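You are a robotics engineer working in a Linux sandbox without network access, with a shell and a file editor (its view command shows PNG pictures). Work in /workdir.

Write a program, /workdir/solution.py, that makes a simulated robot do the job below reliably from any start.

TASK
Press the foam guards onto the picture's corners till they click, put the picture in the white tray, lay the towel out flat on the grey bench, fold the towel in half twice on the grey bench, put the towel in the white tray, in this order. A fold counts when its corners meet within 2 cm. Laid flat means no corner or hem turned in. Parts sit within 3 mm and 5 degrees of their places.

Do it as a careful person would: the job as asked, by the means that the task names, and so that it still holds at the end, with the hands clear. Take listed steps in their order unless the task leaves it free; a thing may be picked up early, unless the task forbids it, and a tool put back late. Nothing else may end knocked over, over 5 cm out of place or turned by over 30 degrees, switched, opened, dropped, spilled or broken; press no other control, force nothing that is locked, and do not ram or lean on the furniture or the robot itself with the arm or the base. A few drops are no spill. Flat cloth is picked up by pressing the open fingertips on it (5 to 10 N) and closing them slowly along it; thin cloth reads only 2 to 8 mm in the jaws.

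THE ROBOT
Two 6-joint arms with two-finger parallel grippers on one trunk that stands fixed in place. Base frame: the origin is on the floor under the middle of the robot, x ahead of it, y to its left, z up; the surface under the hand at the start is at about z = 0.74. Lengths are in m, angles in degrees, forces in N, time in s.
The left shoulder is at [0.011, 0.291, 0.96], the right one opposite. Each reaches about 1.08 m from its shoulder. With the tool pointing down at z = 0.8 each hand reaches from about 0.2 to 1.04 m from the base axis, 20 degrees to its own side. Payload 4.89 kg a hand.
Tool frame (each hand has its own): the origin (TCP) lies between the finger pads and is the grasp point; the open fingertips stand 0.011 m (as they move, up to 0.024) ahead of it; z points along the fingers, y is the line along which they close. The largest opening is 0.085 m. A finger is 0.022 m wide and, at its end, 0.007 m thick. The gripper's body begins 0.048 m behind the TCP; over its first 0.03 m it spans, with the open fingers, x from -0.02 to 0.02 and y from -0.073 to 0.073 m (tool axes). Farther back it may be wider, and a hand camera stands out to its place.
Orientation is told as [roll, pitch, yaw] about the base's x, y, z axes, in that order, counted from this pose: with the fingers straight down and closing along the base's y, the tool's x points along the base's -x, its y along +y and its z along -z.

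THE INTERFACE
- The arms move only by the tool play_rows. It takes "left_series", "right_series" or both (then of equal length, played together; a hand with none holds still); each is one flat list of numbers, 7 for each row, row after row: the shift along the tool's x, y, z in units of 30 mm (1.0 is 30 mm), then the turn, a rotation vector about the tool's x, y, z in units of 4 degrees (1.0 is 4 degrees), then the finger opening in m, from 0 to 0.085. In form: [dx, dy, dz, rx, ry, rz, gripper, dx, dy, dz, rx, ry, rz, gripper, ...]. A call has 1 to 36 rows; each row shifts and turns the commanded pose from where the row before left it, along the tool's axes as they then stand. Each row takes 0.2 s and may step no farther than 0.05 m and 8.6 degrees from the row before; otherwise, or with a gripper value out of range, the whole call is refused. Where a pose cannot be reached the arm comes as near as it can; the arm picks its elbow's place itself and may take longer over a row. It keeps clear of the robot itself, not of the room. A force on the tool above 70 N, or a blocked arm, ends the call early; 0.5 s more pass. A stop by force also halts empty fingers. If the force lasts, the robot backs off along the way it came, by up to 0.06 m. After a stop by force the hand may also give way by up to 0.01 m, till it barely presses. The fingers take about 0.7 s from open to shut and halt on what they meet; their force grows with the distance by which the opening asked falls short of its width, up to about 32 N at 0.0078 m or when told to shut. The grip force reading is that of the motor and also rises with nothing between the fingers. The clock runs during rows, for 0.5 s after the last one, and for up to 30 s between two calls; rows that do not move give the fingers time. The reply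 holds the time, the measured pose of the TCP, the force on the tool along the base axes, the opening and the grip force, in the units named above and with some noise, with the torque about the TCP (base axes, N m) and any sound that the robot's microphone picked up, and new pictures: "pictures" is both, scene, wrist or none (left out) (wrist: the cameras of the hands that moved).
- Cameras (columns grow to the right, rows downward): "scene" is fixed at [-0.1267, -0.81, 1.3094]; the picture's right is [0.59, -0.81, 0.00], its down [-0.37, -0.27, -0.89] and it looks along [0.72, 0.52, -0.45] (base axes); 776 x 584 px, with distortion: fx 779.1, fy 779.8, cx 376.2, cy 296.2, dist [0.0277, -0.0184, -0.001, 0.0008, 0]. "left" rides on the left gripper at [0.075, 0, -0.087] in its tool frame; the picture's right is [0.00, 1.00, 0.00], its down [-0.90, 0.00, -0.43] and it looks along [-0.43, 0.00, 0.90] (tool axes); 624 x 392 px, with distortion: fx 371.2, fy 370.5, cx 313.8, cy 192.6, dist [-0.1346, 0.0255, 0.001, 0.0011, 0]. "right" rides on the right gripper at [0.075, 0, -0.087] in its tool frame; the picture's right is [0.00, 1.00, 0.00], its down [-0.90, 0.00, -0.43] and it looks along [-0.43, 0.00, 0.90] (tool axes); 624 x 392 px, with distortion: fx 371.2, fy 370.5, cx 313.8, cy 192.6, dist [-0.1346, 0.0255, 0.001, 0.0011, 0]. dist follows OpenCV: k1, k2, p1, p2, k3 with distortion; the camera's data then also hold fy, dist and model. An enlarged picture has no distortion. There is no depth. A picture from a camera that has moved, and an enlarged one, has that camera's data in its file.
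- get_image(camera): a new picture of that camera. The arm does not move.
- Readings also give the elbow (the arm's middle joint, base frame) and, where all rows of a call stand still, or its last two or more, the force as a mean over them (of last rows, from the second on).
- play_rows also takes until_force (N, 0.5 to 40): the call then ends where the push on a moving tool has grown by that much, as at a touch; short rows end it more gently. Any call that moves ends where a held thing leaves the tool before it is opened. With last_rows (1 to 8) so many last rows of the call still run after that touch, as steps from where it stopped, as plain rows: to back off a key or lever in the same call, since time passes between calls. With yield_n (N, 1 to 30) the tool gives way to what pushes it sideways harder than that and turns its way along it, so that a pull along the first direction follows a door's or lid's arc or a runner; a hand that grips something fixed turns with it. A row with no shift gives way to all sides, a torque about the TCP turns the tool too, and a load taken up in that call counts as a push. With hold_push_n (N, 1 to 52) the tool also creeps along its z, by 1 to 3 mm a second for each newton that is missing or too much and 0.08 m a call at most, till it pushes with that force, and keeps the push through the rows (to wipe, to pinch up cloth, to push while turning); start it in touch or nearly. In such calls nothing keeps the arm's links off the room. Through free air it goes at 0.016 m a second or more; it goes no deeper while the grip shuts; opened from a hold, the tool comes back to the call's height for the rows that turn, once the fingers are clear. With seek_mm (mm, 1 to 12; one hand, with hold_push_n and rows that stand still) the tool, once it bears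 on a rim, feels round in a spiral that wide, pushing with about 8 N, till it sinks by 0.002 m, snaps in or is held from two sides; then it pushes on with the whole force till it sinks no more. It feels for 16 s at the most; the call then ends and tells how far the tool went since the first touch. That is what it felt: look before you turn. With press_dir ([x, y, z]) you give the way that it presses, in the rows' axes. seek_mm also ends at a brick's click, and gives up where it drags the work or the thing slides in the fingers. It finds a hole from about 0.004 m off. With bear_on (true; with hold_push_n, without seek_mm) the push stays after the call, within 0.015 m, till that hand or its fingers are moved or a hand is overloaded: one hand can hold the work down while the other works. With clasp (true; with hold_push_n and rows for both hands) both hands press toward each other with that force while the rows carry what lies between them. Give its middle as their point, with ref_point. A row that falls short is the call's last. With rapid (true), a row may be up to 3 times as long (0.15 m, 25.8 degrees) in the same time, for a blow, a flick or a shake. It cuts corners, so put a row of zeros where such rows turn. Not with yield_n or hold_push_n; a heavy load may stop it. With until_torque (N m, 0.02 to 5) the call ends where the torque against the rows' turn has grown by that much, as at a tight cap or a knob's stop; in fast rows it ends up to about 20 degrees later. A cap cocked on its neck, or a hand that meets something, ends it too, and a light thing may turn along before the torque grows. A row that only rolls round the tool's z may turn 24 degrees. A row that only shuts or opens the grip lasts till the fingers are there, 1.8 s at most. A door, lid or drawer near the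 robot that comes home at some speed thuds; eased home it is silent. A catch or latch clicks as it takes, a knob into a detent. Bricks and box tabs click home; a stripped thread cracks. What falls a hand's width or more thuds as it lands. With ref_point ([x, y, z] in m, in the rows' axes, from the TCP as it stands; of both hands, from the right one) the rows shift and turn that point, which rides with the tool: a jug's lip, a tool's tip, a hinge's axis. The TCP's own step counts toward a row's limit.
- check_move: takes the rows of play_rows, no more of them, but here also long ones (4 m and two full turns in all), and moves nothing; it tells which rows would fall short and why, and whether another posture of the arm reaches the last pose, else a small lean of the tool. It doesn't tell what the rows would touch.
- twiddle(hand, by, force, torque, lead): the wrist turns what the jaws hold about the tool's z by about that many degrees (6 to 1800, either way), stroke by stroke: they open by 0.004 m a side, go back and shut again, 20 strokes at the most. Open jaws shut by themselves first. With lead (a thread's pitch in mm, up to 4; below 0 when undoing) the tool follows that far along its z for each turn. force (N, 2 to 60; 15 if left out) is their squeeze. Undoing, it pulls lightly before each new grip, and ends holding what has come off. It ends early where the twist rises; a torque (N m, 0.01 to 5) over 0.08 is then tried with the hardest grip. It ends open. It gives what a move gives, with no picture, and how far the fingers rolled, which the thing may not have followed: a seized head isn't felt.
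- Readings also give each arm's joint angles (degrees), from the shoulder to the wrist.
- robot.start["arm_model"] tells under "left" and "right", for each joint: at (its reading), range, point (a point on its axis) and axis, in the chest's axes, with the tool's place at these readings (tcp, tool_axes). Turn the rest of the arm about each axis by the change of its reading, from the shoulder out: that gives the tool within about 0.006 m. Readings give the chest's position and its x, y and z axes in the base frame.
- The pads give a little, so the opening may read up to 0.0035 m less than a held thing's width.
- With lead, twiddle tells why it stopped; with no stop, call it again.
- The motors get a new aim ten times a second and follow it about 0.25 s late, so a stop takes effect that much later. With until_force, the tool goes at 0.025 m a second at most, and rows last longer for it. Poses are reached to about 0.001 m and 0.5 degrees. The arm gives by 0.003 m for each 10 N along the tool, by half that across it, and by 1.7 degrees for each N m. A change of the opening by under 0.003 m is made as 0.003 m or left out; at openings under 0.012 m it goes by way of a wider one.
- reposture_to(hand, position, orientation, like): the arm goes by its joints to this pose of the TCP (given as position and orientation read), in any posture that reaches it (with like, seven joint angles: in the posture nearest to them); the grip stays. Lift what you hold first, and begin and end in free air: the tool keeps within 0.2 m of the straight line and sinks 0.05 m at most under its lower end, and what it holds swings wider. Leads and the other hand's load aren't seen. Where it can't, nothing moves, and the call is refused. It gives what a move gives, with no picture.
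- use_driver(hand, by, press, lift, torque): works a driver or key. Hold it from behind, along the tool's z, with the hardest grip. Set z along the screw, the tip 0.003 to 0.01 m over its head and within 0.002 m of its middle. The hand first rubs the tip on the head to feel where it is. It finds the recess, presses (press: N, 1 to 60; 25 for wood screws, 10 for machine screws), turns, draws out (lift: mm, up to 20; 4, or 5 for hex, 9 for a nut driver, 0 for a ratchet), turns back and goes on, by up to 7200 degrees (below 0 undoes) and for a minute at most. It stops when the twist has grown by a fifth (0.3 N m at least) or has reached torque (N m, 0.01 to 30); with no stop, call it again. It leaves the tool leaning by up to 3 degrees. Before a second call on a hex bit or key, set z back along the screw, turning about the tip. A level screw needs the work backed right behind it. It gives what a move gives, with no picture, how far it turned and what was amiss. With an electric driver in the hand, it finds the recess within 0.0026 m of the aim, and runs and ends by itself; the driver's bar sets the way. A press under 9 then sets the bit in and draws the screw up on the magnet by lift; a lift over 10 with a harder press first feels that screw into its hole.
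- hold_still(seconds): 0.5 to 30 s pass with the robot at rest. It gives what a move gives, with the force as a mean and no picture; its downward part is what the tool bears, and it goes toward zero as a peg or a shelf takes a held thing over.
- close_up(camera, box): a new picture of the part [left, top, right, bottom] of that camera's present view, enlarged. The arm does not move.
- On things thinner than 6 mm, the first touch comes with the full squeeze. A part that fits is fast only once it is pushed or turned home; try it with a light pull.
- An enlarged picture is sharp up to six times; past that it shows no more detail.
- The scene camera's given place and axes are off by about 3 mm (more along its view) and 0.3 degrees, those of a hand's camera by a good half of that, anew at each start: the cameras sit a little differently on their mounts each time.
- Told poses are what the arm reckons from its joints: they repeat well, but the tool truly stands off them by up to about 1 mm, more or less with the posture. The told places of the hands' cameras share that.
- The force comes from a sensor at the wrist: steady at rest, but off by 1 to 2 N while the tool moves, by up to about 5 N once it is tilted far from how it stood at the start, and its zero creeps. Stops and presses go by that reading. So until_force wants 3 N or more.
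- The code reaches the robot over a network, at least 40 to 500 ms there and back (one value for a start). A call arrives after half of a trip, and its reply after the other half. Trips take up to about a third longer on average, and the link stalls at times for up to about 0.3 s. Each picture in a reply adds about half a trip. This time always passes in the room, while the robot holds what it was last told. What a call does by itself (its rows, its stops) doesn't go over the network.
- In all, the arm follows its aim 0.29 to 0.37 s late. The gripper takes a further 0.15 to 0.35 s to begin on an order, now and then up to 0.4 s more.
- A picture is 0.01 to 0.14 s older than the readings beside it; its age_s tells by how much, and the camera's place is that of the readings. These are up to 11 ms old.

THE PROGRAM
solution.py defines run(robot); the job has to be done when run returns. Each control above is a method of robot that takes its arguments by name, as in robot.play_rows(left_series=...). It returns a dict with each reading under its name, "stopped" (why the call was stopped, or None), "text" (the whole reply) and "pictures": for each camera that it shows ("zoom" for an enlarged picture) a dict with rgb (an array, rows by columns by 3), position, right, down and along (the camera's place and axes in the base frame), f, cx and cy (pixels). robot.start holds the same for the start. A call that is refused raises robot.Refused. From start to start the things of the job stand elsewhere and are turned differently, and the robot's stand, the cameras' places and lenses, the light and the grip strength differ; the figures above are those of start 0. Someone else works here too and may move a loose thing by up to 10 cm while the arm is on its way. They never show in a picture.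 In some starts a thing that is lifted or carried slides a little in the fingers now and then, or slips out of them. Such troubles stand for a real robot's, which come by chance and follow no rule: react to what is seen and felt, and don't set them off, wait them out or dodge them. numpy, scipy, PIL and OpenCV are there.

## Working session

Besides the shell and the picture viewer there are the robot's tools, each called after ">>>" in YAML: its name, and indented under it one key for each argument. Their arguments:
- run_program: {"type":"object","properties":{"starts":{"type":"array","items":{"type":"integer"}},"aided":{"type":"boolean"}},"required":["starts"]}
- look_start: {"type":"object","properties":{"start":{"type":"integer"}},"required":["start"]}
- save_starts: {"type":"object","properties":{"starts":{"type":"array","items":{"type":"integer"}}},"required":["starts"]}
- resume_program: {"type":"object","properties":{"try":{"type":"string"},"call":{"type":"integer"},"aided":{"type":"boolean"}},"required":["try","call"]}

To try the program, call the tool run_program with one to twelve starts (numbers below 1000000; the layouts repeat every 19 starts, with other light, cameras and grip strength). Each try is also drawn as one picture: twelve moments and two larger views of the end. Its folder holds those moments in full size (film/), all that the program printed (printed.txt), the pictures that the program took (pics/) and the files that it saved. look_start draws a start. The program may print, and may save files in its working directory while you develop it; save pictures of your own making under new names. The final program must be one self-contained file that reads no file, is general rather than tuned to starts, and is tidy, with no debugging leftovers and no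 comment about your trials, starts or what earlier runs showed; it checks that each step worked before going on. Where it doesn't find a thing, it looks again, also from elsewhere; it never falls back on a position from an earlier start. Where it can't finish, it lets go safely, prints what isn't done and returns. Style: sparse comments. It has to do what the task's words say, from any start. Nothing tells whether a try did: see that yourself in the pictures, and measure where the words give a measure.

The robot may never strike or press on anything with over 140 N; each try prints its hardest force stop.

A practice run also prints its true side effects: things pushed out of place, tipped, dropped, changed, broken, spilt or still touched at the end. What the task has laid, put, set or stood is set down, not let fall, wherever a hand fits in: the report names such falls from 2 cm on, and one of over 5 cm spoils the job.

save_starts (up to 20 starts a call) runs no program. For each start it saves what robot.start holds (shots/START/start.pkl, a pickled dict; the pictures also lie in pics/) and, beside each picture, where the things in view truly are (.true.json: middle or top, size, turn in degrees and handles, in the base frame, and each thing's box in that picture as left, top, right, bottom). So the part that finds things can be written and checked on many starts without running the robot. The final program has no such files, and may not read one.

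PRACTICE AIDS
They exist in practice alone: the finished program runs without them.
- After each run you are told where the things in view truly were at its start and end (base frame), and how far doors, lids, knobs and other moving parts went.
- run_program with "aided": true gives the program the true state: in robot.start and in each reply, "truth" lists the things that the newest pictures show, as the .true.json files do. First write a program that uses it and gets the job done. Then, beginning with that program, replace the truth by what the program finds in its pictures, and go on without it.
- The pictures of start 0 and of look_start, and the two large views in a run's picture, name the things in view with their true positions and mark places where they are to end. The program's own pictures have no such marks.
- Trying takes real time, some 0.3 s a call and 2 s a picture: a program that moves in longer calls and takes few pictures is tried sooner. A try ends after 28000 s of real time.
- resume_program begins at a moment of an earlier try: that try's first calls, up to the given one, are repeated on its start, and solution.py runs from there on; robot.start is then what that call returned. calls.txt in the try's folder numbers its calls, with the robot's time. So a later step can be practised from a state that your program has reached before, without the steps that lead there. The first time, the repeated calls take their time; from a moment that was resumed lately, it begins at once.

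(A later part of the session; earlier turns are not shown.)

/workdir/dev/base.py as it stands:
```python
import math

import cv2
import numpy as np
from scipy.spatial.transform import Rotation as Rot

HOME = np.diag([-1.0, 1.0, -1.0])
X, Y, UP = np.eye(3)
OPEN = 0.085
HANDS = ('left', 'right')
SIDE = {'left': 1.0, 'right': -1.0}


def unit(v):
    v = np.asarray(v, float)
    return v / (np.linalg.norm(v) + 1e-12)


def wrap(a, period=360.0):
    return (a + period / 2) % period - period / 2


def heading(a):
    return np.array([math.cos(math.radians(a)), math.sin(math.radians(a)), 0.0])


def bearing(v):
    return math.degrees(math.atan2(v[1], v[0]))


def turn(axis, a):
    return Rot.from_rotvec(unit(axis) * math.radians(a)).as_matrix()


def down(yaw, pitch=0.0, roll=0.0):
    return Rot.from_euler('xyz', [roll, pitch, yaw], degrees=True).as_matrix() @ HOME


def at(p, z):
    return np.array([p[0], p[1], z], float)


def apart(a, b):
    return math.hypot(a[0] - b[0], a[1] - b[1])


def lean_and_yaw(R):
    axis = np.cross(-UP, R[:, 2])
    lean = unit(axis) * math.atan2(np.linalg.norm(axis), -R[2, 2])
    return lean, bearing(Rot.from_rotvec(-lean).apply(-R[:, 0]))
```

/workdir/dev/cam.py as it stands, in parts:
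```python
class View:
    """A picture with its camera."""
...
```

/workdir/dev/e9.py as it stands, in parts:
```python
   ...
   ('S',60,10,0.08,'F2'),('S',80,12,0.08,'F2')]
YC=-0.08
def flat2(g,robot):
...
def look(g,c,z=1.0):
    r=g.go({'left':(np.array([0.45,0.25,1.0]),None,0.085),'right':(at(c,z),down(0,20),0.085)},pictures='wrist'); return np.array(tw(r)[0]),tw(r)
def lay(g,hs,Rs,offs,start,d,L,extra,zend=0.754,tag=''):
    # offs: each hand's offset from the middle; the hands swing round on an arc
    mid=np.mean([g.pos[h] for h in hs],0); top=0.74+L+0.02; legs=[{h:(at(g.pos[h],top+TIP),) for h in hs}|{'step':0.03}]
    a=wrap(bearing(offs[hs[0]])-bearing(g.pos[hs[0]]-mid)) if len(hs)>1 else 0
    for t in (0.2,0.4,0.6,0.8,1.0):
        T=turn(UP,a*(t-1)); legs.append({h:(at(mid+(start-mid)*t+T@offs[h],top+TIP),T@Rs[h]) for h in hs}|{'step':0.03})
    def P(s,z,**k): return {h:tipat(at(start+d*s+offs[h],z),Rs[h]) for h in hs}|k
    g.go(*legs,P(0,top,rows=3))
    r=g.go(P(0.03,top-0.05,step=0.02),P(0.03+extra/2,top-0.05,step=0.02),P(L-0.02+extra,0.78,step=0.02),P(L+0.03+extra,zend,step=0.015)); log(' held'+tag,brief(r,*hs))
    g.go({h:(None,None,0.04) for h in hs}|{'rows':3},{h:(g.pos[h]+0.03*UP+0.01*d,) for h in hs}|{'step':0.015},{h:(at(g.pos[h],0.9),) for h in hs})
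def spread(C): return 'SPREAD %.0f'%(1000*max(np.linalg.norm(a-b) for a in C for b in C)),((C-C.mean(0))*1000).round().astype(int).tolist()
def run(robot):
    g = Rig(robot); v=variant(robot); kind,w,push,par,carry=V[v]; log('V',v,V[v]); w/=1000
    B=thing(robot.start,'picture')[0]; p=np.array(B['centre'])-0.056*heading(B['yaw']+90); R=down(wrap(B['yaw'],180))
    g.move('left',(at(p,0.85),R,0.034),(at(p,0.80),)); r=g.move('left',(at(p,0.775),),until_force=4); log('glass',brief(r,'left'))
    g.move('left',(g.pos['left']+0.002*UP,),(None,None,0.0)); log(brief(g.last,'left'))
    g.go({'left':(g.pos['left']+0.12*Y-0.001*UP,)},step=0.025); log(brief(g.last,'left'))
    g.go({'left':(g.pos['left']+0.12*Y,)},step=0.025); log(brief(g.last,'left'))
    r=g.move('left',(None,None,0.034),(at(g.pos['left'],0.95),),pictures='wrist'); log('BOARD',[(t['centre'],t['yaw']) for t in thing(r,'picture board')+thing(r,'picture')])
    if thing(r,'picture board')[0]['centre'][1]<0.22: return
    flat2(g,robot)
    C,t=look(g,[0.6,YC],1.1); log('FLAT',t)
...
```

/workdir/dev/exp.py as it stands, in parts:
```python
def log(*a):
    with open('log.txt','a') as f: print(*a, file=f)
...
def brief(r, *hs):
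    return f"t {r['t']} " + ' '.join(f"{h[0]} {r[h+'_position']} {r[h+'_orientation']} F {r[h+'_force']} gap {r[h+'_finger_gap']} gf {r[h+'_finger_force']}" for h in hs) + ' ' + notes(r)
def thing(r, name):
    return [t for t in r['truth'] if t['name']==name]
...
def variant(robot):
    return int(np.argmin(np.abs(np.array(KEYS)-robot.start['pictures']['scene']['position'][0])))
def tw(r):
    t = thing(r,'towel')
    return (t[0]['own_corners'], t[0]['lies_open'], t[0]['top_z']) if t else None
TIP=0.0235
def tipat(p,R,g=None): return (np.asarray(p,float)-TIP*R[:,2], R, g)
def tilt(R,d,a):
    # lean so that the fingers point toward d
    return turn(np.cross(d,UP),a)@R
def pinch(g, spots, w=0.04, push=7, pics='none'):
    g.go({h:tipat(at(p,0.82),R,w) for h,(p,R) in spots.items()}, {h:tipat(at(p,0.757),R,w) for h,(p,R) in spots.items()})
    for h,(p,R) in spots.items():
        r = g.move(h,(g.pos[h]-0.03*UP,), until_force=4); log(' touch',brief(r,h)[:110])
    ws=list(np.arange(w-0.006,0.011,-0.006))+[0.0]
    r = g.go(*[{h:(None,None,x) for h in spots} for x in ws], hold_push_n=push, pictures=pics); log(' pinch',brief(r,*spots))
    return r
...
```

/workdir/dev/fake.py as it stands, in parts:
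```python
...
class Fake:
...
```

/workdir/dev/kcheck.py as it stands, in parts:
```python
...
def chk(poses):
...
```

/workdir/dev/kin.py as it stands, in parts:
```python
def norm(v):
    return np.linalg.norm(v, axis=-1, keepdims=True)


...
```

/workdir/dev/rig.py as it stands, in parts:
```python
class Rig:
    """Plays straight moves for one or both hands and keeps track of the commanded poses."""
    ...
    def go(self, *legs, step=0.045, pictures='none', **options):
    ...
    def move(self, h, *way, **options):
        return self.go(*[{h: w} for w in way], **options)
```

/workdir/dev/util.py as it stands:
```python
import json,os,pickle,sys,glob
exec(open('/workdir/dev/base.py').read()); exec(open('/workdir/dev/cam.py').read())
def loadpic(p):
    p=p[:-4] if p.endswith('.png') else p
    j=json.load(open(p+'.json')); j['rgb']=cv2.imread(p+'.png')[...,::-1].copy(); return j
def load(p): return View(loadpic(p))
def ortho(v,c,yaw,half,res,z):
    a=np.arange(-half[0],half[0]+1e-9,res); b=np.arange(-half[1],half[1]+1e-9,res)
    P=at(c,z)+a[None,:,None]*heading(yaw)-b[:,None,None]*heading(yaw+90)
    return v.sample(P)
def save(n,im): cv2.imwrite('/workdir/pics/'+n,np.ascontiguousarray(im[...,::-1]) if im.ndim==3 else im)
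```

View /workdir/pics/m.png

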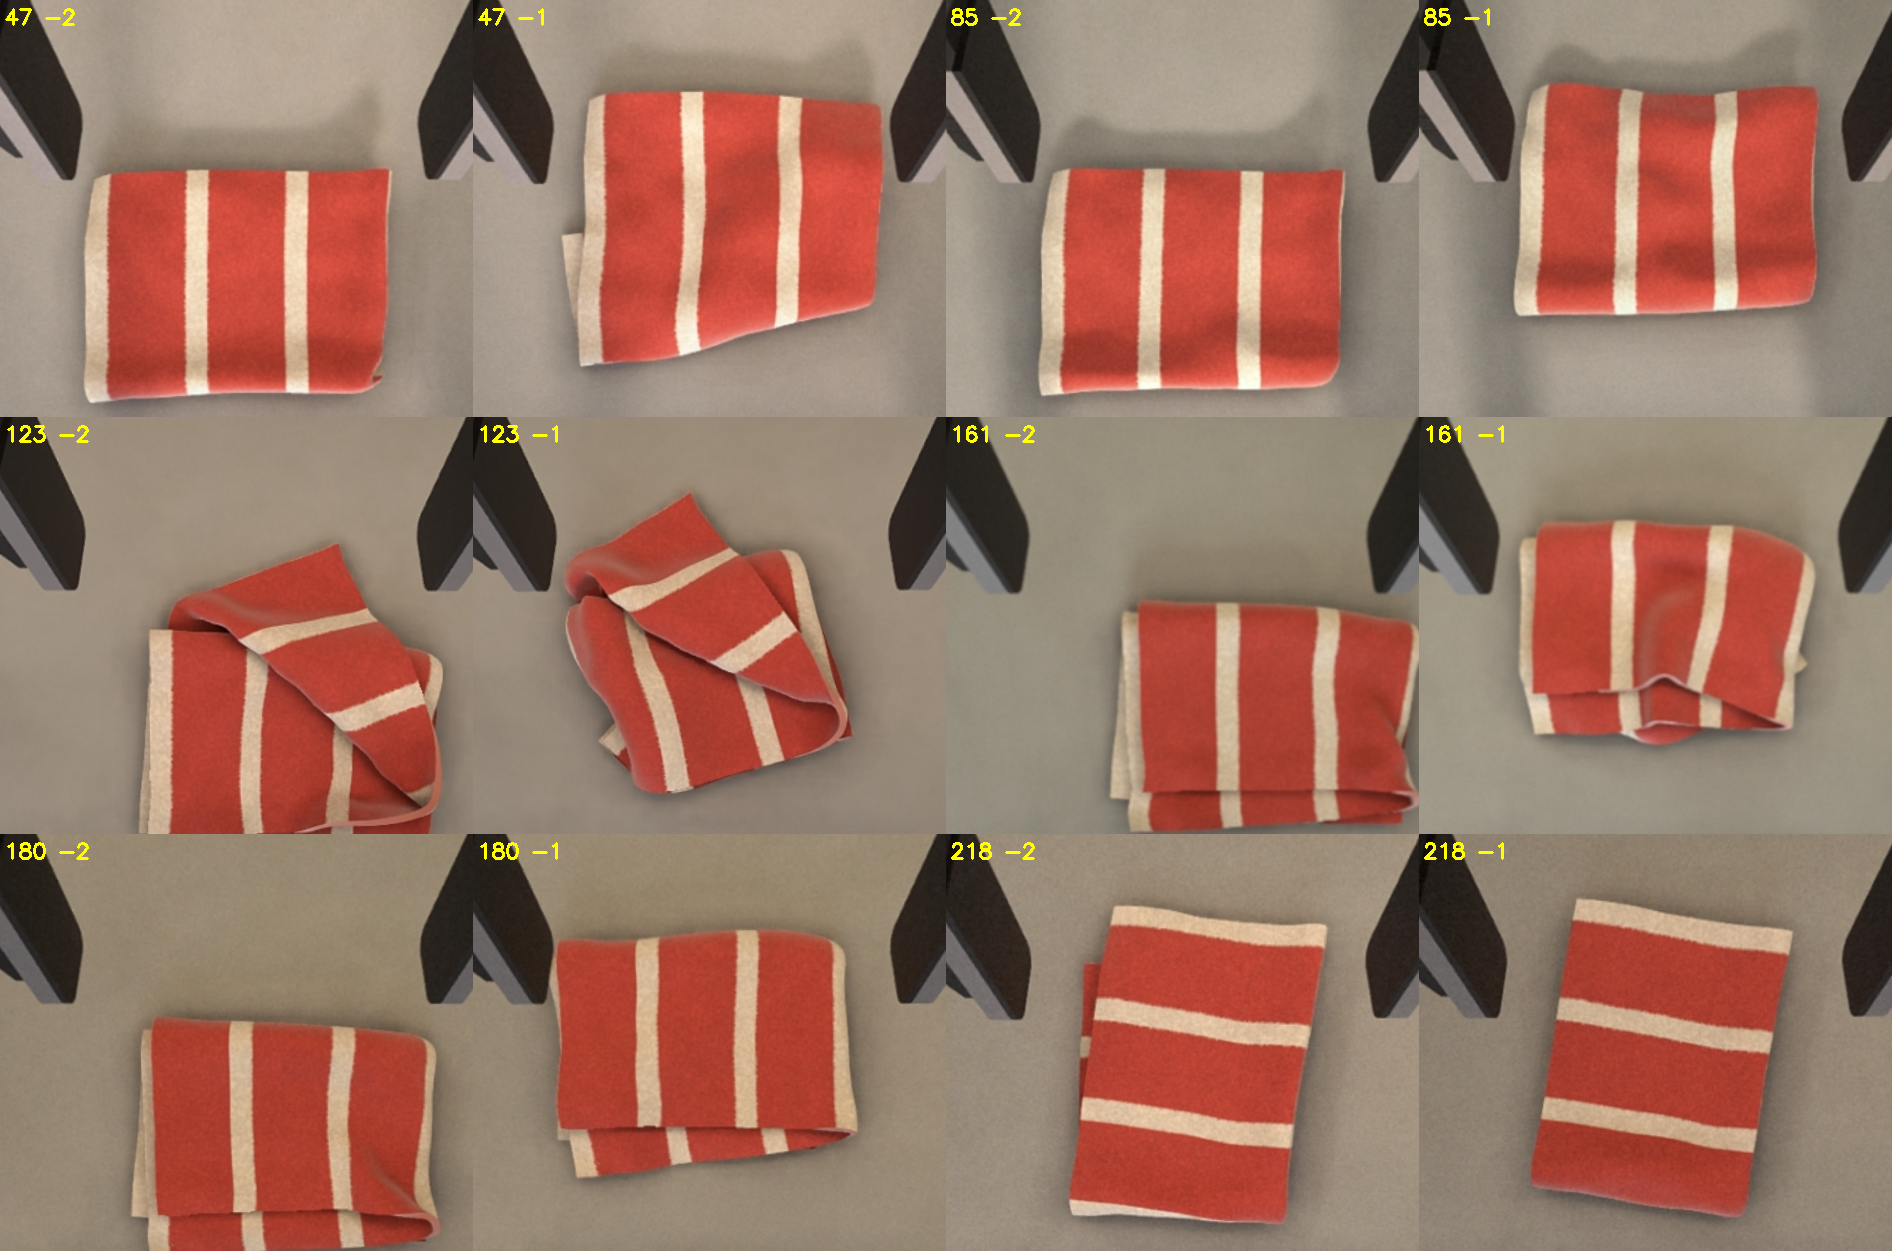

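```bash
cd /workdir; cat > /tmp/k.py <<'EOF'
exec(open('/workdir/dev/kcheck.py').read().split("if __name__")[0])
for yaw in (90,-90):
  for th,z in ((45,0.755),(60,0.76),(75,0.785),(88,0.81)):
    for x in (0.55,0.62):
        print(yaw,th,x,chk({'right':tipat([x,-0.1,z],tilt(down(yaw),X,th))}))
for th,z in ((45,0.78),(60,0.80),(75,0.83)):
    for p in ((0.49,-0.57),(0.72,-0.42),(0.62,-0.67)):
        print('tray',th,p,chk({'right':tipat(at(p,z),tilt(down(-90),-X,th))}))
for th,z in ((45,0.755),(60,0.76),(75,0.785)):
    print('two',th,chk({h:tipat([0.6,-0.08+SIDE[h]*0.08,z],tilt(down(-90*SIDE[h]),X,th)) for h in HANDS}))
EOF
python3 /tmp/k.py; grep -h -E " pinch| held" runs/011_start{199,218}/log.txt | cut -c1-130
```

```text
90 45 0.55 r sp 0.463 roll   69 own 0.197 low 0.017 | 
90 45 0.62 r sp 0.410 roll   72 own 0.224 low 0.017 | 
90 60 0.55 r sp 0.451 roll   73 own 0.163 low -0.000 | 
90 60 0.62 r sp 0.403 roll   76 own 0.188 low -0.000 | 
90 75 0.55 r sp 0.420 roll   80 own 0.151 low -0.031 | 
90 75 0.62 r sp 0.377 roll   82 own 0.173 low -0.031 | 
90 88 0.55 r sp 0.381 roll   89 own 0.157 low -0.071 | 
90 88 0.62 r sp 0.342 roll   89 own 0.174 low -0.071 | 
-90 45 0.55 r sp 0.463 roll -111 own 0.197 low 0.017 | 
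-90 45 0.62 r sp 0.410 roll -108 own 0.224 low 0.017 | 
-90 60 0.55 r sp 0.451 roll -107 own 0.163 low -0.000 | 
-90 60 0.62 r sp 0.403 roll -104 own 0.188 low -0.000 | 
-90 75 0.55 r sp 0.420 roll -100 own 0.151 low -0.031 | 
-90 75 0.62 r sp 0.377 roll  -98 own 0.173 low -0.031 | 
-90 88 0.55 r sp 0.381 roll  -91 own 0.157 low -0.071 | 
-90 88 0.62 r sp 0.342 roll  -91 own 0.174 low -0.071 | 
tray 45 (0.49, -0.57) r sp 0.265 roll  -71 own 0.286 low 0.042 | 
tray 45 (0.72, -0.42) r sp 0.047 roll  -84 own 0.288 low 0.042 | 
tray 45 (0.62, -0.67) r sp 0.111 roll  -69 own 0.287 low 0.042 | 
tray 60 (0.49, -0.57) r sp 0.204 roll  -77 own 0.288 low 0.040 | 
tray 60 (0.72, -0.42) r sp -0.014 roll  -86 own 0.221 low 0.040 | 
tray 60 (0.62, -0.67) r sp 0.052 roll  -76 own 0.289 low 0.040 | 
tray 75 (0.49, -0.57) r sp 0.154 roll  -84 own 0.289 low 0.047 | 
tray 75 (0.72, -0.42) r sp -0.064 roll  -88 own 0.208 low 0.047 | 
tray 75 (0.62, -0.67) r sp 0.002 roll  -83 own 0.208 low 0.047 | 
two 45 l sp 0.356 roll  -63 own 0.254 low 0.017 | r sp 0.462 roll   77 own 0.192 low 0.017 | gap 0.073
two 60 l sp 0.348 roll  -68 own 0.220 low -0.000 | r sp 0.454 roll   79 own 0.155 low -0.000 | gap 0.074
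two 75 l sp 0.319 roll  -77 own 0.199 low -0.030 | r sp 0.427 roll   84 own 0.143 low -0.032 | gap 0.074
 pinch t 22.7 l [0.5477, -0.1032, 0.7684] [0.3, -0.5, -55.3] F [-0.5, -0.3, 6.7] gap 0.0064 gf 18.5 r [0.4076, -0.2009, 0.7678] [0
 pinch t 58.6 l [0.406, -0.0748, 0.7676] [-0.2, -0.2, -3.2] F [-0.1, 0.8, 6.9] gap 0.0067 gf 4.2 r [0.7841, -0.0965, 0.7681] [-0.2
 held t 66.1 l [0.4018, -0.2203, 0.7773] [0.0, -0.1, 0.1] F [-0.2, 0.4, 0.8] gap 0.0061 gf 3.2 r [0.7789, -0.2203, 0.7783] [0.1, 0
 pinch t 83.2 r [0.5943, -0.1613, 0.7704] [-0.1, 0.2, 89.8] F [-0.5, 1.3, 11.0] gap 0.0088 gf 25.2 
 held t 93.3 r [0.5103, -0.0789, 0.7864] [0.1, -0.1, 89.7] F [0.4, 0.1, -0.1] gap 0.0088 gf 25.0 
 pinch t 109.0 r [0.5046, -0.0825, 0.776] [-0.2, -0.4, 89.8] F [1.6, 1.0, 10.7] gap 0.0141 gf 22.9 
 held t 118.3 r [0.5219, -0.0811, 0.7868] [0.0, 0.1, 89.8] F [0.4, -0.4, -0.1] gap 0.0131 gf 21.1 
 pinch t 28.1 l [0.5514, -0.1032, 0.7673] [0.0, -0.4, -55.5] F [-1.6, 0.9, 6.6] gap 0.0049 gf 16.9 r [0.407, -0.2019, 0.7673] [0.1
 pinch t 68.4 l [0.4027, -0.0684, 0.7672] [-0.3, -0.3, -4.4] F [-0.4, -0.7, 6.9] gap 0.0065 gf 5.2 r [0.7815, -0.0978, 0.7673] [0.
 held t 76.8 l [0.4006, -0.2401, 0.7764] [0.1, 0.0, 0.0] F [0.1, 1.3, 0.7] gap 0.0059 gf 3.7 r [0.7783, -0.2403, 0.7766] [0.0, 0.0
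 pinch t 95.9 r [0.5922, -0.1817, 0.77] [-0.1, 0.1, 90.1] F [0.5, 1.7, 12.5] gap 0.0101 gf 26.1 
 held t 106.4 r [0.5094, -0.0793, 0.7841] [-0.2, 0.0, 90.0] F [1.0, 0.0, 1.2] gap 0.0092 gf 24.0 
 pinch t 124.4 r [0.5042, -0.0905, 0.7751] [-0.3, -0.1, 90.1] F [2.0, -0.1, 9.5] gap 0.0144 gf 26.4 
 held t 133.9 r [0.5226, -0.0807, 0.7875] [-0.1, 0.0, 90.1] F [0.6, 0.2, 0.1] gap 0.0131 gf 23.0 
```

```bash
cd /workdir; python3 - <<'EOF'
s=open('dev/e9.py').read()
head=s[s.index('YC=-0.08'):s.index('def lay(')]
sp=s[s.index('def spread'):s.index('def run')]
pull=s[s.index("    B=thing(robot.start,'picture')"):s.index("    ex=[0")]
body='''
# fold-2 tilt, pinch w, push, two hands; carries: (grip tilt or None for a top pinch, depth, held by left, lay tilt)
V=[(30,60,10,0,[(45,30,1,45),(45,30,0,58)]),(45,60,10,0,[(45,30,0,45),(58,30,0,58)]),(45,45,7,0,[(58,30,1,45),(58,40,1,58)]),
   (58,60,10,0,[(58,30,1,58),(45,40,0,45)]),(58,80,12,0,[(58,40,0,58),(30,30,1,45)]),(58,45,7,0,[(None,22,0,0),(None,22,0,30)]),
   (70,60,10,0,[(45,40,1,45),(None,30,0,0)]),(70,45,12,0,[(58,25,1,58),(45,40,1,58)]),(80,60,10,0,[(None,30,0,20),(58,40,0,45)]),
   (45,60,10,1,[(45,40,1,45),(58,30,1,58)]),(58,60,10,1,[(58,40,1,58),(58,30,0,45)]),(70,60,10,1,[(58,30,1,45),(45,30,0,45)])]
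def tipw(w): return 0.011+0.05715*(math.sqrt(1-((w/2-0.0049)/0.05715)**2)-0.753)
def clear_z(th,w=0.01):
    t=math.radians(th); return 0.7415+max((w/2+0.007)*math.sin(t),(0.066+0.1*w)*math.sin(t)-(0.07+tipw(w)-0.013*w/0.085*1.5)*math.cos(t))
def lay(g,hs,Rs,offs,start,d,L,extra,th=0,zend=0.754,tag='',open_=0.04):
    mid=np.mean([g.pos[h]+TIP*g.rot[h][:,2] for h in hs],0); top=0.74+L+0.02
    legs=[{h:(at(g.pos[h],top+TIP),) for h in hs}|{'step':0.03}]
    a=wrap(bearing(offs[hs[0]])-bearing(g.pos[hs[0]]-mid)) if len(hs)>1 else 0
    def P(s,z,**k): return {h:tipat(at(start+d*s+offs[h],z),tilt(Rs[h],d,-th)) for h in hs}|k
    if abs(a)>20:
        for t in (0.2,0.4,0.6,0.8,1.0):
            T=turn(UP,a*(t-1)); legs.append({h:(at(mid+(start-mid)*t+T@offs[h],top+TIP),T@Rs[h]) for h in hs}|{'step':0.03})
    g.go(*legs,P(0,top,step=0.03),P(0,top,rows=3))
    zend=max(zend,clear_z(th))
    r=g.go(P(0.03,top-0.05,step=0.02),P(L-0.03+extra,max(0.78,zend+0.01),step=0.02),P(L+0.02+extra,zend,step=0.015),pictures='scene' if th else 'none'); log(' held'+tag,brief(r,*hs),spread(np.array(tw(r)[0])) if th and tw(r) else '')
    t=math.radians(th); c=(-d*math.cos(t)+UP*math.sin(t))*(0.012 if th else 0)
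    g.go({h:(g.pos[h]+c,None,0.034) for h in hs},{h:() for h in hs}|{'rows':2},{h:(g.pos[h]+c-0.045*g.rot[h][:,2]+0.01*d,) for h in hs}|{'step':0.015},{h:(at(g.pos[h]+0.03*d,0.9),Rs[h]) for h in hs})
def run(robot):
    g = Rig(robot); v=variant(robot); th,w,push,two,carries=V[v]; log('V',v,V[v]); w/=1000
'''+pull+'''    if two:
        ml,mr=(C[1]+C[2])/2,(C[0]+C[3])/2; e=unit(at(ml-mr,0)); R=down(bearing(e)-180); o=np.cross(UP,e)*-0.0055
        pinch(g,{'left':(ml-e*0.015+o,R),'right':(mr+e*0.015+o,R)})
        sep=apart(g.pos['left'],g.pos['right'])-0.002
        lay(g,HANDS,{h:down(0) for h in HANDS},{'left':-X*sep/2,'right':X*sep/2},np.array([0.60,YC+0.13,0]),-Y,0.21,0.02)
        C,t=look(g,[0.6,YC]); log('FOLD1',t[1:], 'ERR',((C[1]-C[2])*1000).round(),((C[0]-C[3])*1000).round())
        A=(C[1]+C[2])/2; B=(C[0]+C[3])/2; m=(A+B)/2; u=unit(at(B-A,0)); e=np.cross(UP,u); y=bearing(e)
        pinch(g,{'left':(m-e*0.022,down(y-180)),'right':(m-e*0.178,down(y))},w,push)
        sep=apart(g.pos['left'],g.pos['right'])-0.002
        lay(g,HANDS,{'left':down(-90),'right':down(90)},{h:SIDE[h]*Y*sep/2 for h in HANDS},np.array([0.35,YC,0]),X,0.15,0.03,th,0.76); L,W=0.15,0.205
    else:
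        ml,mr=(C[2]+C[3])/2,(C[0]+C[1])/2; e=unit(at(mr-ml,0)); R=down(bearing(e)); o=np.cross(UP,e)*0.0055
        g.go({'left':(at(ml,0.92),R)})
        pinch(g,{'left':(ml+e*0.015+o,R),'right':(mr-e*0.015+o,R)})
        sep=apart(g.pos['left'],g.pos['right'])-0.002
        lay(g,HANDS,{h:down(0) for h in HANDS},{'left':-X*sep/2,'right':X*sep/2},np.array([0.59,YC+0.07,0]),-Y,0.15,0.02)
        C,t=look(g,[0.6,YC],1.1); log('FOLD1',t[1:], 'ERR',((C[1]-C[0])*1000).round(),((C[2]-C[3])*1000).round())
        A=(C[2]+C[3])/2; B=(C[0]+C[1])/2; u=unit(at(B-A,0)); e=np.cross(UP,u)
        pinch(g,{'right':((A+B)/2-e*0.074,down(bearing(e)))},w,push)
        lay(g,['right'],{'right':down(90)},{'right':0*X},np.array([0.33,YC-0.07,0]),X,0.21,0.03,th,0.76); L,W=0.21,0.15
    def view(tag):
        r=g.go({'left':(np.array([0.45,0.25,1.0]),down(0),0.085),'right':(np.array([0.5,-0.13,0.98]),down(90,0),0.085)},pictures='both'); t=thing(r,'towel')[0]; C=np.array(t['own_corners'])
        log(tag,tw(r)[1:],*spread(C)); v_=View(r['pictures']['right']); 
        xs,ys=np.meshgrid(np.arange(0.28,0.75,0.001),np.arange(-0.35,0.1,0.001)); im=v_.sample(np.dstack([xs,ys,0*xs+0.757])).astype(float); m=im[...,0]>1.7*im[...,1]+10
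        P=np.c_[xs[m],ys[m]]; yc=np.median(P[P[:,0]>P[:,0].max()-0.05,1]); xe=P[abs(P[:,1]-yc)<0.02,0].max()
        return np.array([xe,yc,0])
    E=view('FOLD2')
    for gt,depth,hold,lt in carries:
        h='right'
        if gt is None: pinch(g,{h:(E-X*depth/1000,down(90))},0.055,8)
        else:
            if hold:
                g.move('left',(at(E-X*(L-0.05),0.85),down(0),0.04),(at(E-X*(L-0.05),0.80),)); g.move('left',(at(g.pos['left'],0.77),),until_force=3)
            w=0.05; R=tilt(down(90),X,-gt); t=math.radians(gt); c=-X*math.cos(t)+UP*math.sin(t); z=clear_z(gt,w)
            def T(x,w_,z_=None): return (at(E+X*x+c*(w_/2),z if z_ is None else z_)-tipw(w_)*R[:,2],R,w_)
            g.move(h,T(0.03,w,0.86),T(0.03,w,z+0.015),T(0.02,w)); r=g.move(h,T(-depth/1000,w),step=0.012); log(' in',brief(r,h)[:120])
            r=g.move(h,*[T(-depth/1000,x,clear_z(gt,x)) for x in (0.04,0.03,0.02,0.012)],(None,None,0.0)); log(' scoop',brief(r,h)[:120])
            if hold: g.move('left',(at(g.pos['left'],0.86),),(np.array([0.45,0.25,1.0]),))
        lay(g,[h],{h:down(90)},{h:0*X},np.array([0.33 if not two else 0.37,YC-0.07,0]),X,L-0.015,0.02,lt,0.76)
        E=view(f'MOVED {gt,depth,hold,lt}')
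'''
sp=sp.replace("np.linalg.norm(a-b)","apart(a,b)").replace(".astype(int).tolist()",".astype(int)[:,:2].T.tolist()")
open('dev/e10.py','w').write(head+sp+body)
EOF
cat dev/base.py dev/cam.py dev/kin.py dev/rig.py dev/exp.py dev/e10.py > solution.py
cat > /tmp/t.py <<'EOF'
exec(open('/workdir/dev/fake.py').read())
z=0.743
class VV:
    def __init__(s,p): pass
    def sample(s,P):
        m=(P[...,0]<0.585)&(P[...,0]>0.38)&(abs(P[...,1]+0.15)<0.07); return m[...,None]*np.array([200,0,0])
S.View=VV
for v in (0,4,7,8,11):
    S.variant=lambda r:v; print(v)
    flat=[[0.82,-0.23,z],[0.82,0.07,z],[0.40,0.07,z],[0.40,-0.23,z]]
    f1=[[0.75,0.02,z],[0.45,0.02,z],[0.45,0.02,z],[0.75,0.02,z]] if v>8 else [[0.80,0,z],[0.80,0,z],[0.38,0,z],[0.38,0,z]]
    f=Fake(9,[flat,f1]); f.st['pictures']={'right':0}
    for t in f.start['truth']:
        if t['name']=='picture board': t['centre'][1]=0.3
    S.run(f); print('  t',round(f.t))
EOF
python3 /tmp/t.py
```

```text
0
  call 32 {'arms'} [ 0.42 -0.15  0.8 ] [ 0.5  -0.13  0.98]
  call 33 {'arms'} [ 0.42 -0.15  0.77] [ 0.5  -0.13  0.98]
  call 34 {'arms'} [ 0.42 -0.15  0.77] [ 0.6  -0.15  0.78]
  t 112
4
  call 39 {'arms'} [ 0.42 -0.15  0.8 ] [ 0.5  -0.13  0.98]
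  call 40 {'arms'} [ 0.42 -0.15  0.77] [ 0.5  -0.13  0.98]
  t 113
7
  call 30 {'right reach'} [0.45 0.25 1.  ] [ 0.64 -0.15  0.9 ]
  call 32 {'arms'} [ 0.42 -0.15  0.8 ] [ 0.5  -0.13  0.98]
  call 33 {'arms'} [ 0.42 -0.15  0.77] [ 0.5  -0.13  0.98]
  call 34 {'arms'} [ 0.42 -0.15  0.77] [ 0.61 -0.15  0.78]
  call 37 {'arms'} [0.45 0.25 1.  ] [ 0.58 -0.15  0.77]
  call 42 {'arms'} [ 0.42 -0.15  0.8 ] [ 0.5  -0.13  0.98]
  call 43 {'arms'} [ 0.42 -0.15  0.77] [ 0.5  -0.13  0.98]
  call 44 {'arms'} [ 0.42 -0.15  0.77] [ 0.6  -0.15  0.78]
  t 120
8
  call 30 {'right reach'} [0.45 0.25 1.  ] [ 0.64 -0.15  0.9 ]
  t 105
11
  call 30 {'left reach'} [ 0.6 -0.   0.9] [ 0.6  -0.16  0.9 ]
  call 32 {'arms'} [ 0.48 -0.15  0.8 ] [ 0.5  -0.13  0.98]
  call 33 {'arms'} [ 0.48 -0.15  0.77] [ 0.5  -0.13  0.98]
  call 34 {'arms'} [ 0.48 -0.15  0.77] [ 0.61 -0.15  0.78]
  t 114
```

```bash
cd /workdir; ls; ls dev; wc -l dev/*.py; cat dev/base.py dev/cam.py dev/kin.py dev/rig.py
```

```text
dev
pics
runs
shots
solution.py
start0
base.py
cam.py
e1.py
e10.py
e2.py
e3.py
e4.py
e5.py
e6.py
e7.py
e8.py
e9.py
exp.py
fake.py
kcheck.py
kin.py
layouts.py
mont.py
rig.py
util.py
   50 dev/base.py
   39 dev/cam.py
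   30 dev/e1.py
   88 dev/e10.py
   19 dev/e2.py
   33 dev/e3.py
    6 dev/e4.py
   35 dev/e5.py
   23 dev/e6.py
   34 dev/e7.py
   44 dev/e8.py
   82 dev/e9.py
   43 dev/exp.py
   33 dev/fake.py
   21 dev/kcheck.py
   45 dev/kin.py
   25 dev/layouts.py
   13 dev/mont.py
   76 dev/rig.py
   11 dev/util.py
  750 total
import math

import cv2
import numpy as np
from scipy.spatial.transform import Rotation as Rot

HOME = np.diag([-1.0, 1.0, -1.0])
X, Y, UP = np.eye(3)
OPEN = 0.085
HANDS = ('left', 'right')
SIDE = {'left': 1.0, 'right': -1.0}


def unit(v):
    v = np.asarray(v, float)
    return v / (np.linalg.norm(v) + 1e-12)


def wrap(a, period=360.0):
    return (a + period / 2) % period - period / 2


def heading(a):
    return np.array([math.cos(math.radians(a)), math.sin(math.radians(a)), 0.0])


def bearing(v):
    return math.degrees(math.atan2(v[1], v[0]))


def turn(axis, a):
    return Rot.from_rotvec(unit(axis) * math.radians(a)).as_matrix()


def down(yaw, pitch=0.0, roll=0.0):
    return Rot.from_euler('xyz', [roll, pitch, yaw], degrees=True).as_matrix() @ HOME


def at(p, z):
    return np.array([p[0], p[1], z], float)


def apart(a, b):
    return math.hypot(a[0] - b[0], a[1] - b[1])


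def lean_and_yaw(R):
    axis = np.cross(-UP, R[:, 2])
    lean = unit(axis) * math.atan2(np.linalg.norm(axis), -R[2, 2])
    return lean, bearing(Rot.from_rotvec(-lean).apply(-R[:, 0]))
class View:
    """A picture with its camera."""

    def __init__(self, pic):
        self.rgb = np.ascontiguousarray(pic['rgb'][..., :3]).astype(np.uint8)
        self.c = np.array(pic['position'], float)
        axes = np.array([pic['right'], pic['down'], pic['along']], float)
        u, _, vt = np.linalg.svd(axes)
        self.A = u @ vt
        self.K = np.array([[pic['f'], 0, pic['cx']], [0, pic.get('fy', pic['f']), pic['cy']], [0, 0, 1.0]])
        self.dist = np.array(pic['dist'] if pic.get('dist') is not None else [0.0] * 5, float)
        self.h, self.w = self.rgb.shape[:2]

    def project(self, P):
        q = (np.asarray(P, float) - self.c) @ self.A.T
        z = np.maximum(q[..., 2], 1e-6)
        x, y = q[..., 0] / z, q[..., 1] / z
        r2 = x * x + y * y
        k1, k2, p1, p2, k3 = self.dist
        off = (q[..., 2] < 0.01) | (r2 > 1.6)
        r2 = np.minimum(r2, 1.6)
        k = 1 + r2 * (k1 + r2 * (k2 + r2 * k3))
        u = (x * k + 2 * p1 * x * y + p2 * (r2 + 2 * x * x)) * self.K[0, 0] + self.K[0, 2]
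        v = (y * k + p1 * (r2 + 2 * y * y) + 2 * p2 * x * y) * self.K[1, 1] + self.K[1, 2]
        return np.stack([np.where(off, -1e4, u), np.where(off, -1e4, v)], -1)

    def rays(self, uv):
        n = cv2.undistortPointsIter(np.asarray(uv, float).reshape(-1, 1, 2), self.K, self.dist, None, None,
                                    (cv2.TERM_CRITERIA_COUNT, 20, 0)).reshape(-1, 2)
        return np.c_[n, np.ones(len(n))] @ self.A

    def on_plane(self, uv, z):
        d = self.rays(uv)
        return self.c + d * ((z - self.c[2]) / np.minimum(d[:, 2], -1e-3))[:, None]

    def sample(self, P, img=None, nearest=False):
        uv = self.project(P).astype(np.float32)
        return cv2.remap(self.rgb if img is None else img, uv[..., 0], uv[..., 1],
                         cv2.INTER_NEAREST if nearest else cv2.INTER_LINEAR)
def norm(v):
    return np.linalg.norm(v, axis=-1, keepdims=True)


def dot(a, b):
    return np.sum(a * b, -1, keepdims=True)


def arm_shape(h, p, R):
    """For tool poses (N x 3, N x 3 x 3): the spare reach, the last joint's angle and capsules round the links."""
    s = -SIDE[h]
    shoulder = np.array([0.06, 0.42 * SIDE[h], 0.96])
    x, y, z = R[..., 0], R[..., 1], R[..., 2]
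    wrist = p - 0.242 * z
    d = wrist - shoulder
    rho = np.maximum(np.hypot(d[:, 0], d[:, 1]), 0.135)
    a = np.arctan2(d[:, 1], d[:, 0]) - s * np.arcsin(0.134 / rho)
    f = np.stack([np.cos(a), np.sin(a), 0 * a], -1)
    n = np.cross(UP, f)
    u = np.cross(z, n)
    u /= norm(u) + 1e-9
    knuckle = wrist - 0.1 * u
    n = n * s
    span = knuckle - 0.134 * n - shoulder
    D = norm(span)
    slope = np.arctan2(span[:, 2:], dot(span, f)) + np.arccos(np.clip((0.425 ** 2 + D ** 2 - 0.392 ** 2) / (0.85 * D), -1, 1))
    elbow = shoulder + 0.425 * (np.cos(slope) * f + np.sin(slope) * UP)
    roll = np.degrees(np.arctan2(dot(np.cross(-x, u), z), dot(-x, u)))[:, 0]
    lens = p + 0.075 * x - 0.087 * z
    links = [(shoulder + 0.138 * n, elbow + 0.138 * n, 0.055), (shoulder - 0.1 * UP + 0 * n, shoulder + 0.138 * n, 0.06),
             (elbow + 0.02 * n, elbow + 0.147 * n, 0.055), (elbow + 0.007 * n, knuckle - 0.127 * n, 0.04),
             (knuckle - 0.147 * n, knuckle, 0.04), (knuckle - 0.01 * u, wrist + 0.01 * u, 0.04),
             (wrist - 0.02 * z, p - 0.09 * z, 0.043), (lens, lens - 0.02 * x - 0.03 * z, 0.025),
             (p - 0.055 * z - 0.04 * y, p - 0.055 * z + 0.04 * y, 0.025), (p - 0.055 * z, p + 0.01 * z, 0.02)]
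    return 0.817 - D[:, 0], roll, links


def capsule_gap(a, b):
    (p, p1, r), (q, q1, s) = a, b
    u, v, w = p1 - p, q1 - q, p - q
    uu, uv, vv, uw, vw = dot(u, u), dot(u, v), dot(v, v), dot(u, w), dot(v, w)
    i = np.clip((uv * vw - vv * uw) / (uu * vv - uv * uv + 1e-12), 0, 1)
    j = np.clip((uv * i + vw) / vv, 0, 1)
    i = np.clip((uv * j - uw) / uu, 0, 1)
    return norm(w + i * u - j * v)[:, 0] - r - s


class Rig:
    """Plays straight moves for one or both hands and keeps track of the commanded poses."""

    def __init__(self, robot):
        self.robot = robot
        self.last = robot.start
        self.grip = {h: OPEN for h in HANDS}
        self.pos, self.rot = {}, {}
        for h in HANDS:
            self.pos[h], self.rot[h] = self.measured(h)

    def measured(self, h):
        o = self.last[h + '_orientation']
        return np.array(self.last[h + '_position'], float), down(o[2], o[1], o[0])

    def gap(self, h):
        return self.last[h + '_finger_gap']

    def force(self, h):
        return np.array(self.last[h + '_force'], float)

    def follow(self, h, slack):
        p, R = self.measured(h)
        push = -self.force(h) @ R[:, 2]
        if push > 3:
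            p = p + 0.0003 * push * R[:, 2]
        if np.linalg.norm(p - self.pos[h]) > slack:
            self.pos[h] = p
        if Rot.from_matrix(R.T @ self.rot[h]).magnitude() > 8 * slack:
            self.rot[h] = R

    def path(self, legs, step):
        """A leg maps hands to (position, rotation, opening), None for no change, and may give 'rows' and 'step'."""
        hands = [h for h in HANDS if any(h in leg for leg in legs)]
        way = {h: [(self.pos[h], self.rot[h], self.grip[h])] for h in hands}
        for leg in legs:
            n, spans = leg.get('rows', 1), {}
            for h in hands:
                p, R, _ = way[h][-1]
                q, S, grip = (a if b is None else b for a, b in zip(way[h][-1], (*leg.get(h, ()), None, None, None)))
                (lean, yaw), (lean1, yaw1) = lean_and_yaw(R), lean_and_yaw(S)
                roll = np.diff(arm_shape(h, np.array([p, q]), np.array([R, S]))[1])[0]
                spin = wrap(yaw1 - yaw)
                if abs(spin) > 30:
                    spin = roll + wrap(spin - roll)
                spans[h] = (p, q - p, lean, lean1 - lean, yaw, spin, grip)
                angle = math.degrees(np.linalg.norm(lean1 - lean))
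                angle = math.sqrt(angle ** 2 + spin ** 2 + angle * abs(spin))
                n = max(n, math.ceil(np.linalg.norm(q - p) / leg.get('step', step)), math.ceil(angle / 8.0))
            for h, (p, dp, lean, dlean, yaw, spin, grip) in spans.items():
                for t in np.arange(1, n + 1) / n:
                    way[h].append((p + t * dp, Rot.from_rotvec(lean + t * dlean).as_matrix() @ down(yaw + t * spin), grip))
        return way

    def go(self, *legs, step=0.045, pictures='none', **options):
        way = self.path(legs, step)
        total = len(next(iter(way.values()))) - 1
        for i in range(0, total, 36):
            end, series = min(i + 36, total), {}
            for h, poses in way.items():
                series[h + '_series'] = [
                    float(x) for (p, R, _), (q, S, grip) in zip(poses[i:end], poses[i + 1:end + 1])
                    for x in (*(R.T @ (q - p) / 0.03), *(Rot.from_matrix(R.T @ S).as_rotvec(degrees=True) / 4), grip)]
            self.last = self.robot.play_rows(pictures=pictures if end == total else 'none', **series, **options)
            self.cut = bool(self.last['stopped']) or 'out of reach' in self.last['text']
            for h in way:
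                self.pos[h], self.rot[h], self.grip[h] = way[h][end]
                self.follow(h, 0.0 if self.cut else 0.001 if 'hold_push_n' in options else 0.002)
            if self.cut:
                break
        return self.last

    def move(self, h, *way, **options):
        return self.go(*[{h: w} for w in way], **options)
```

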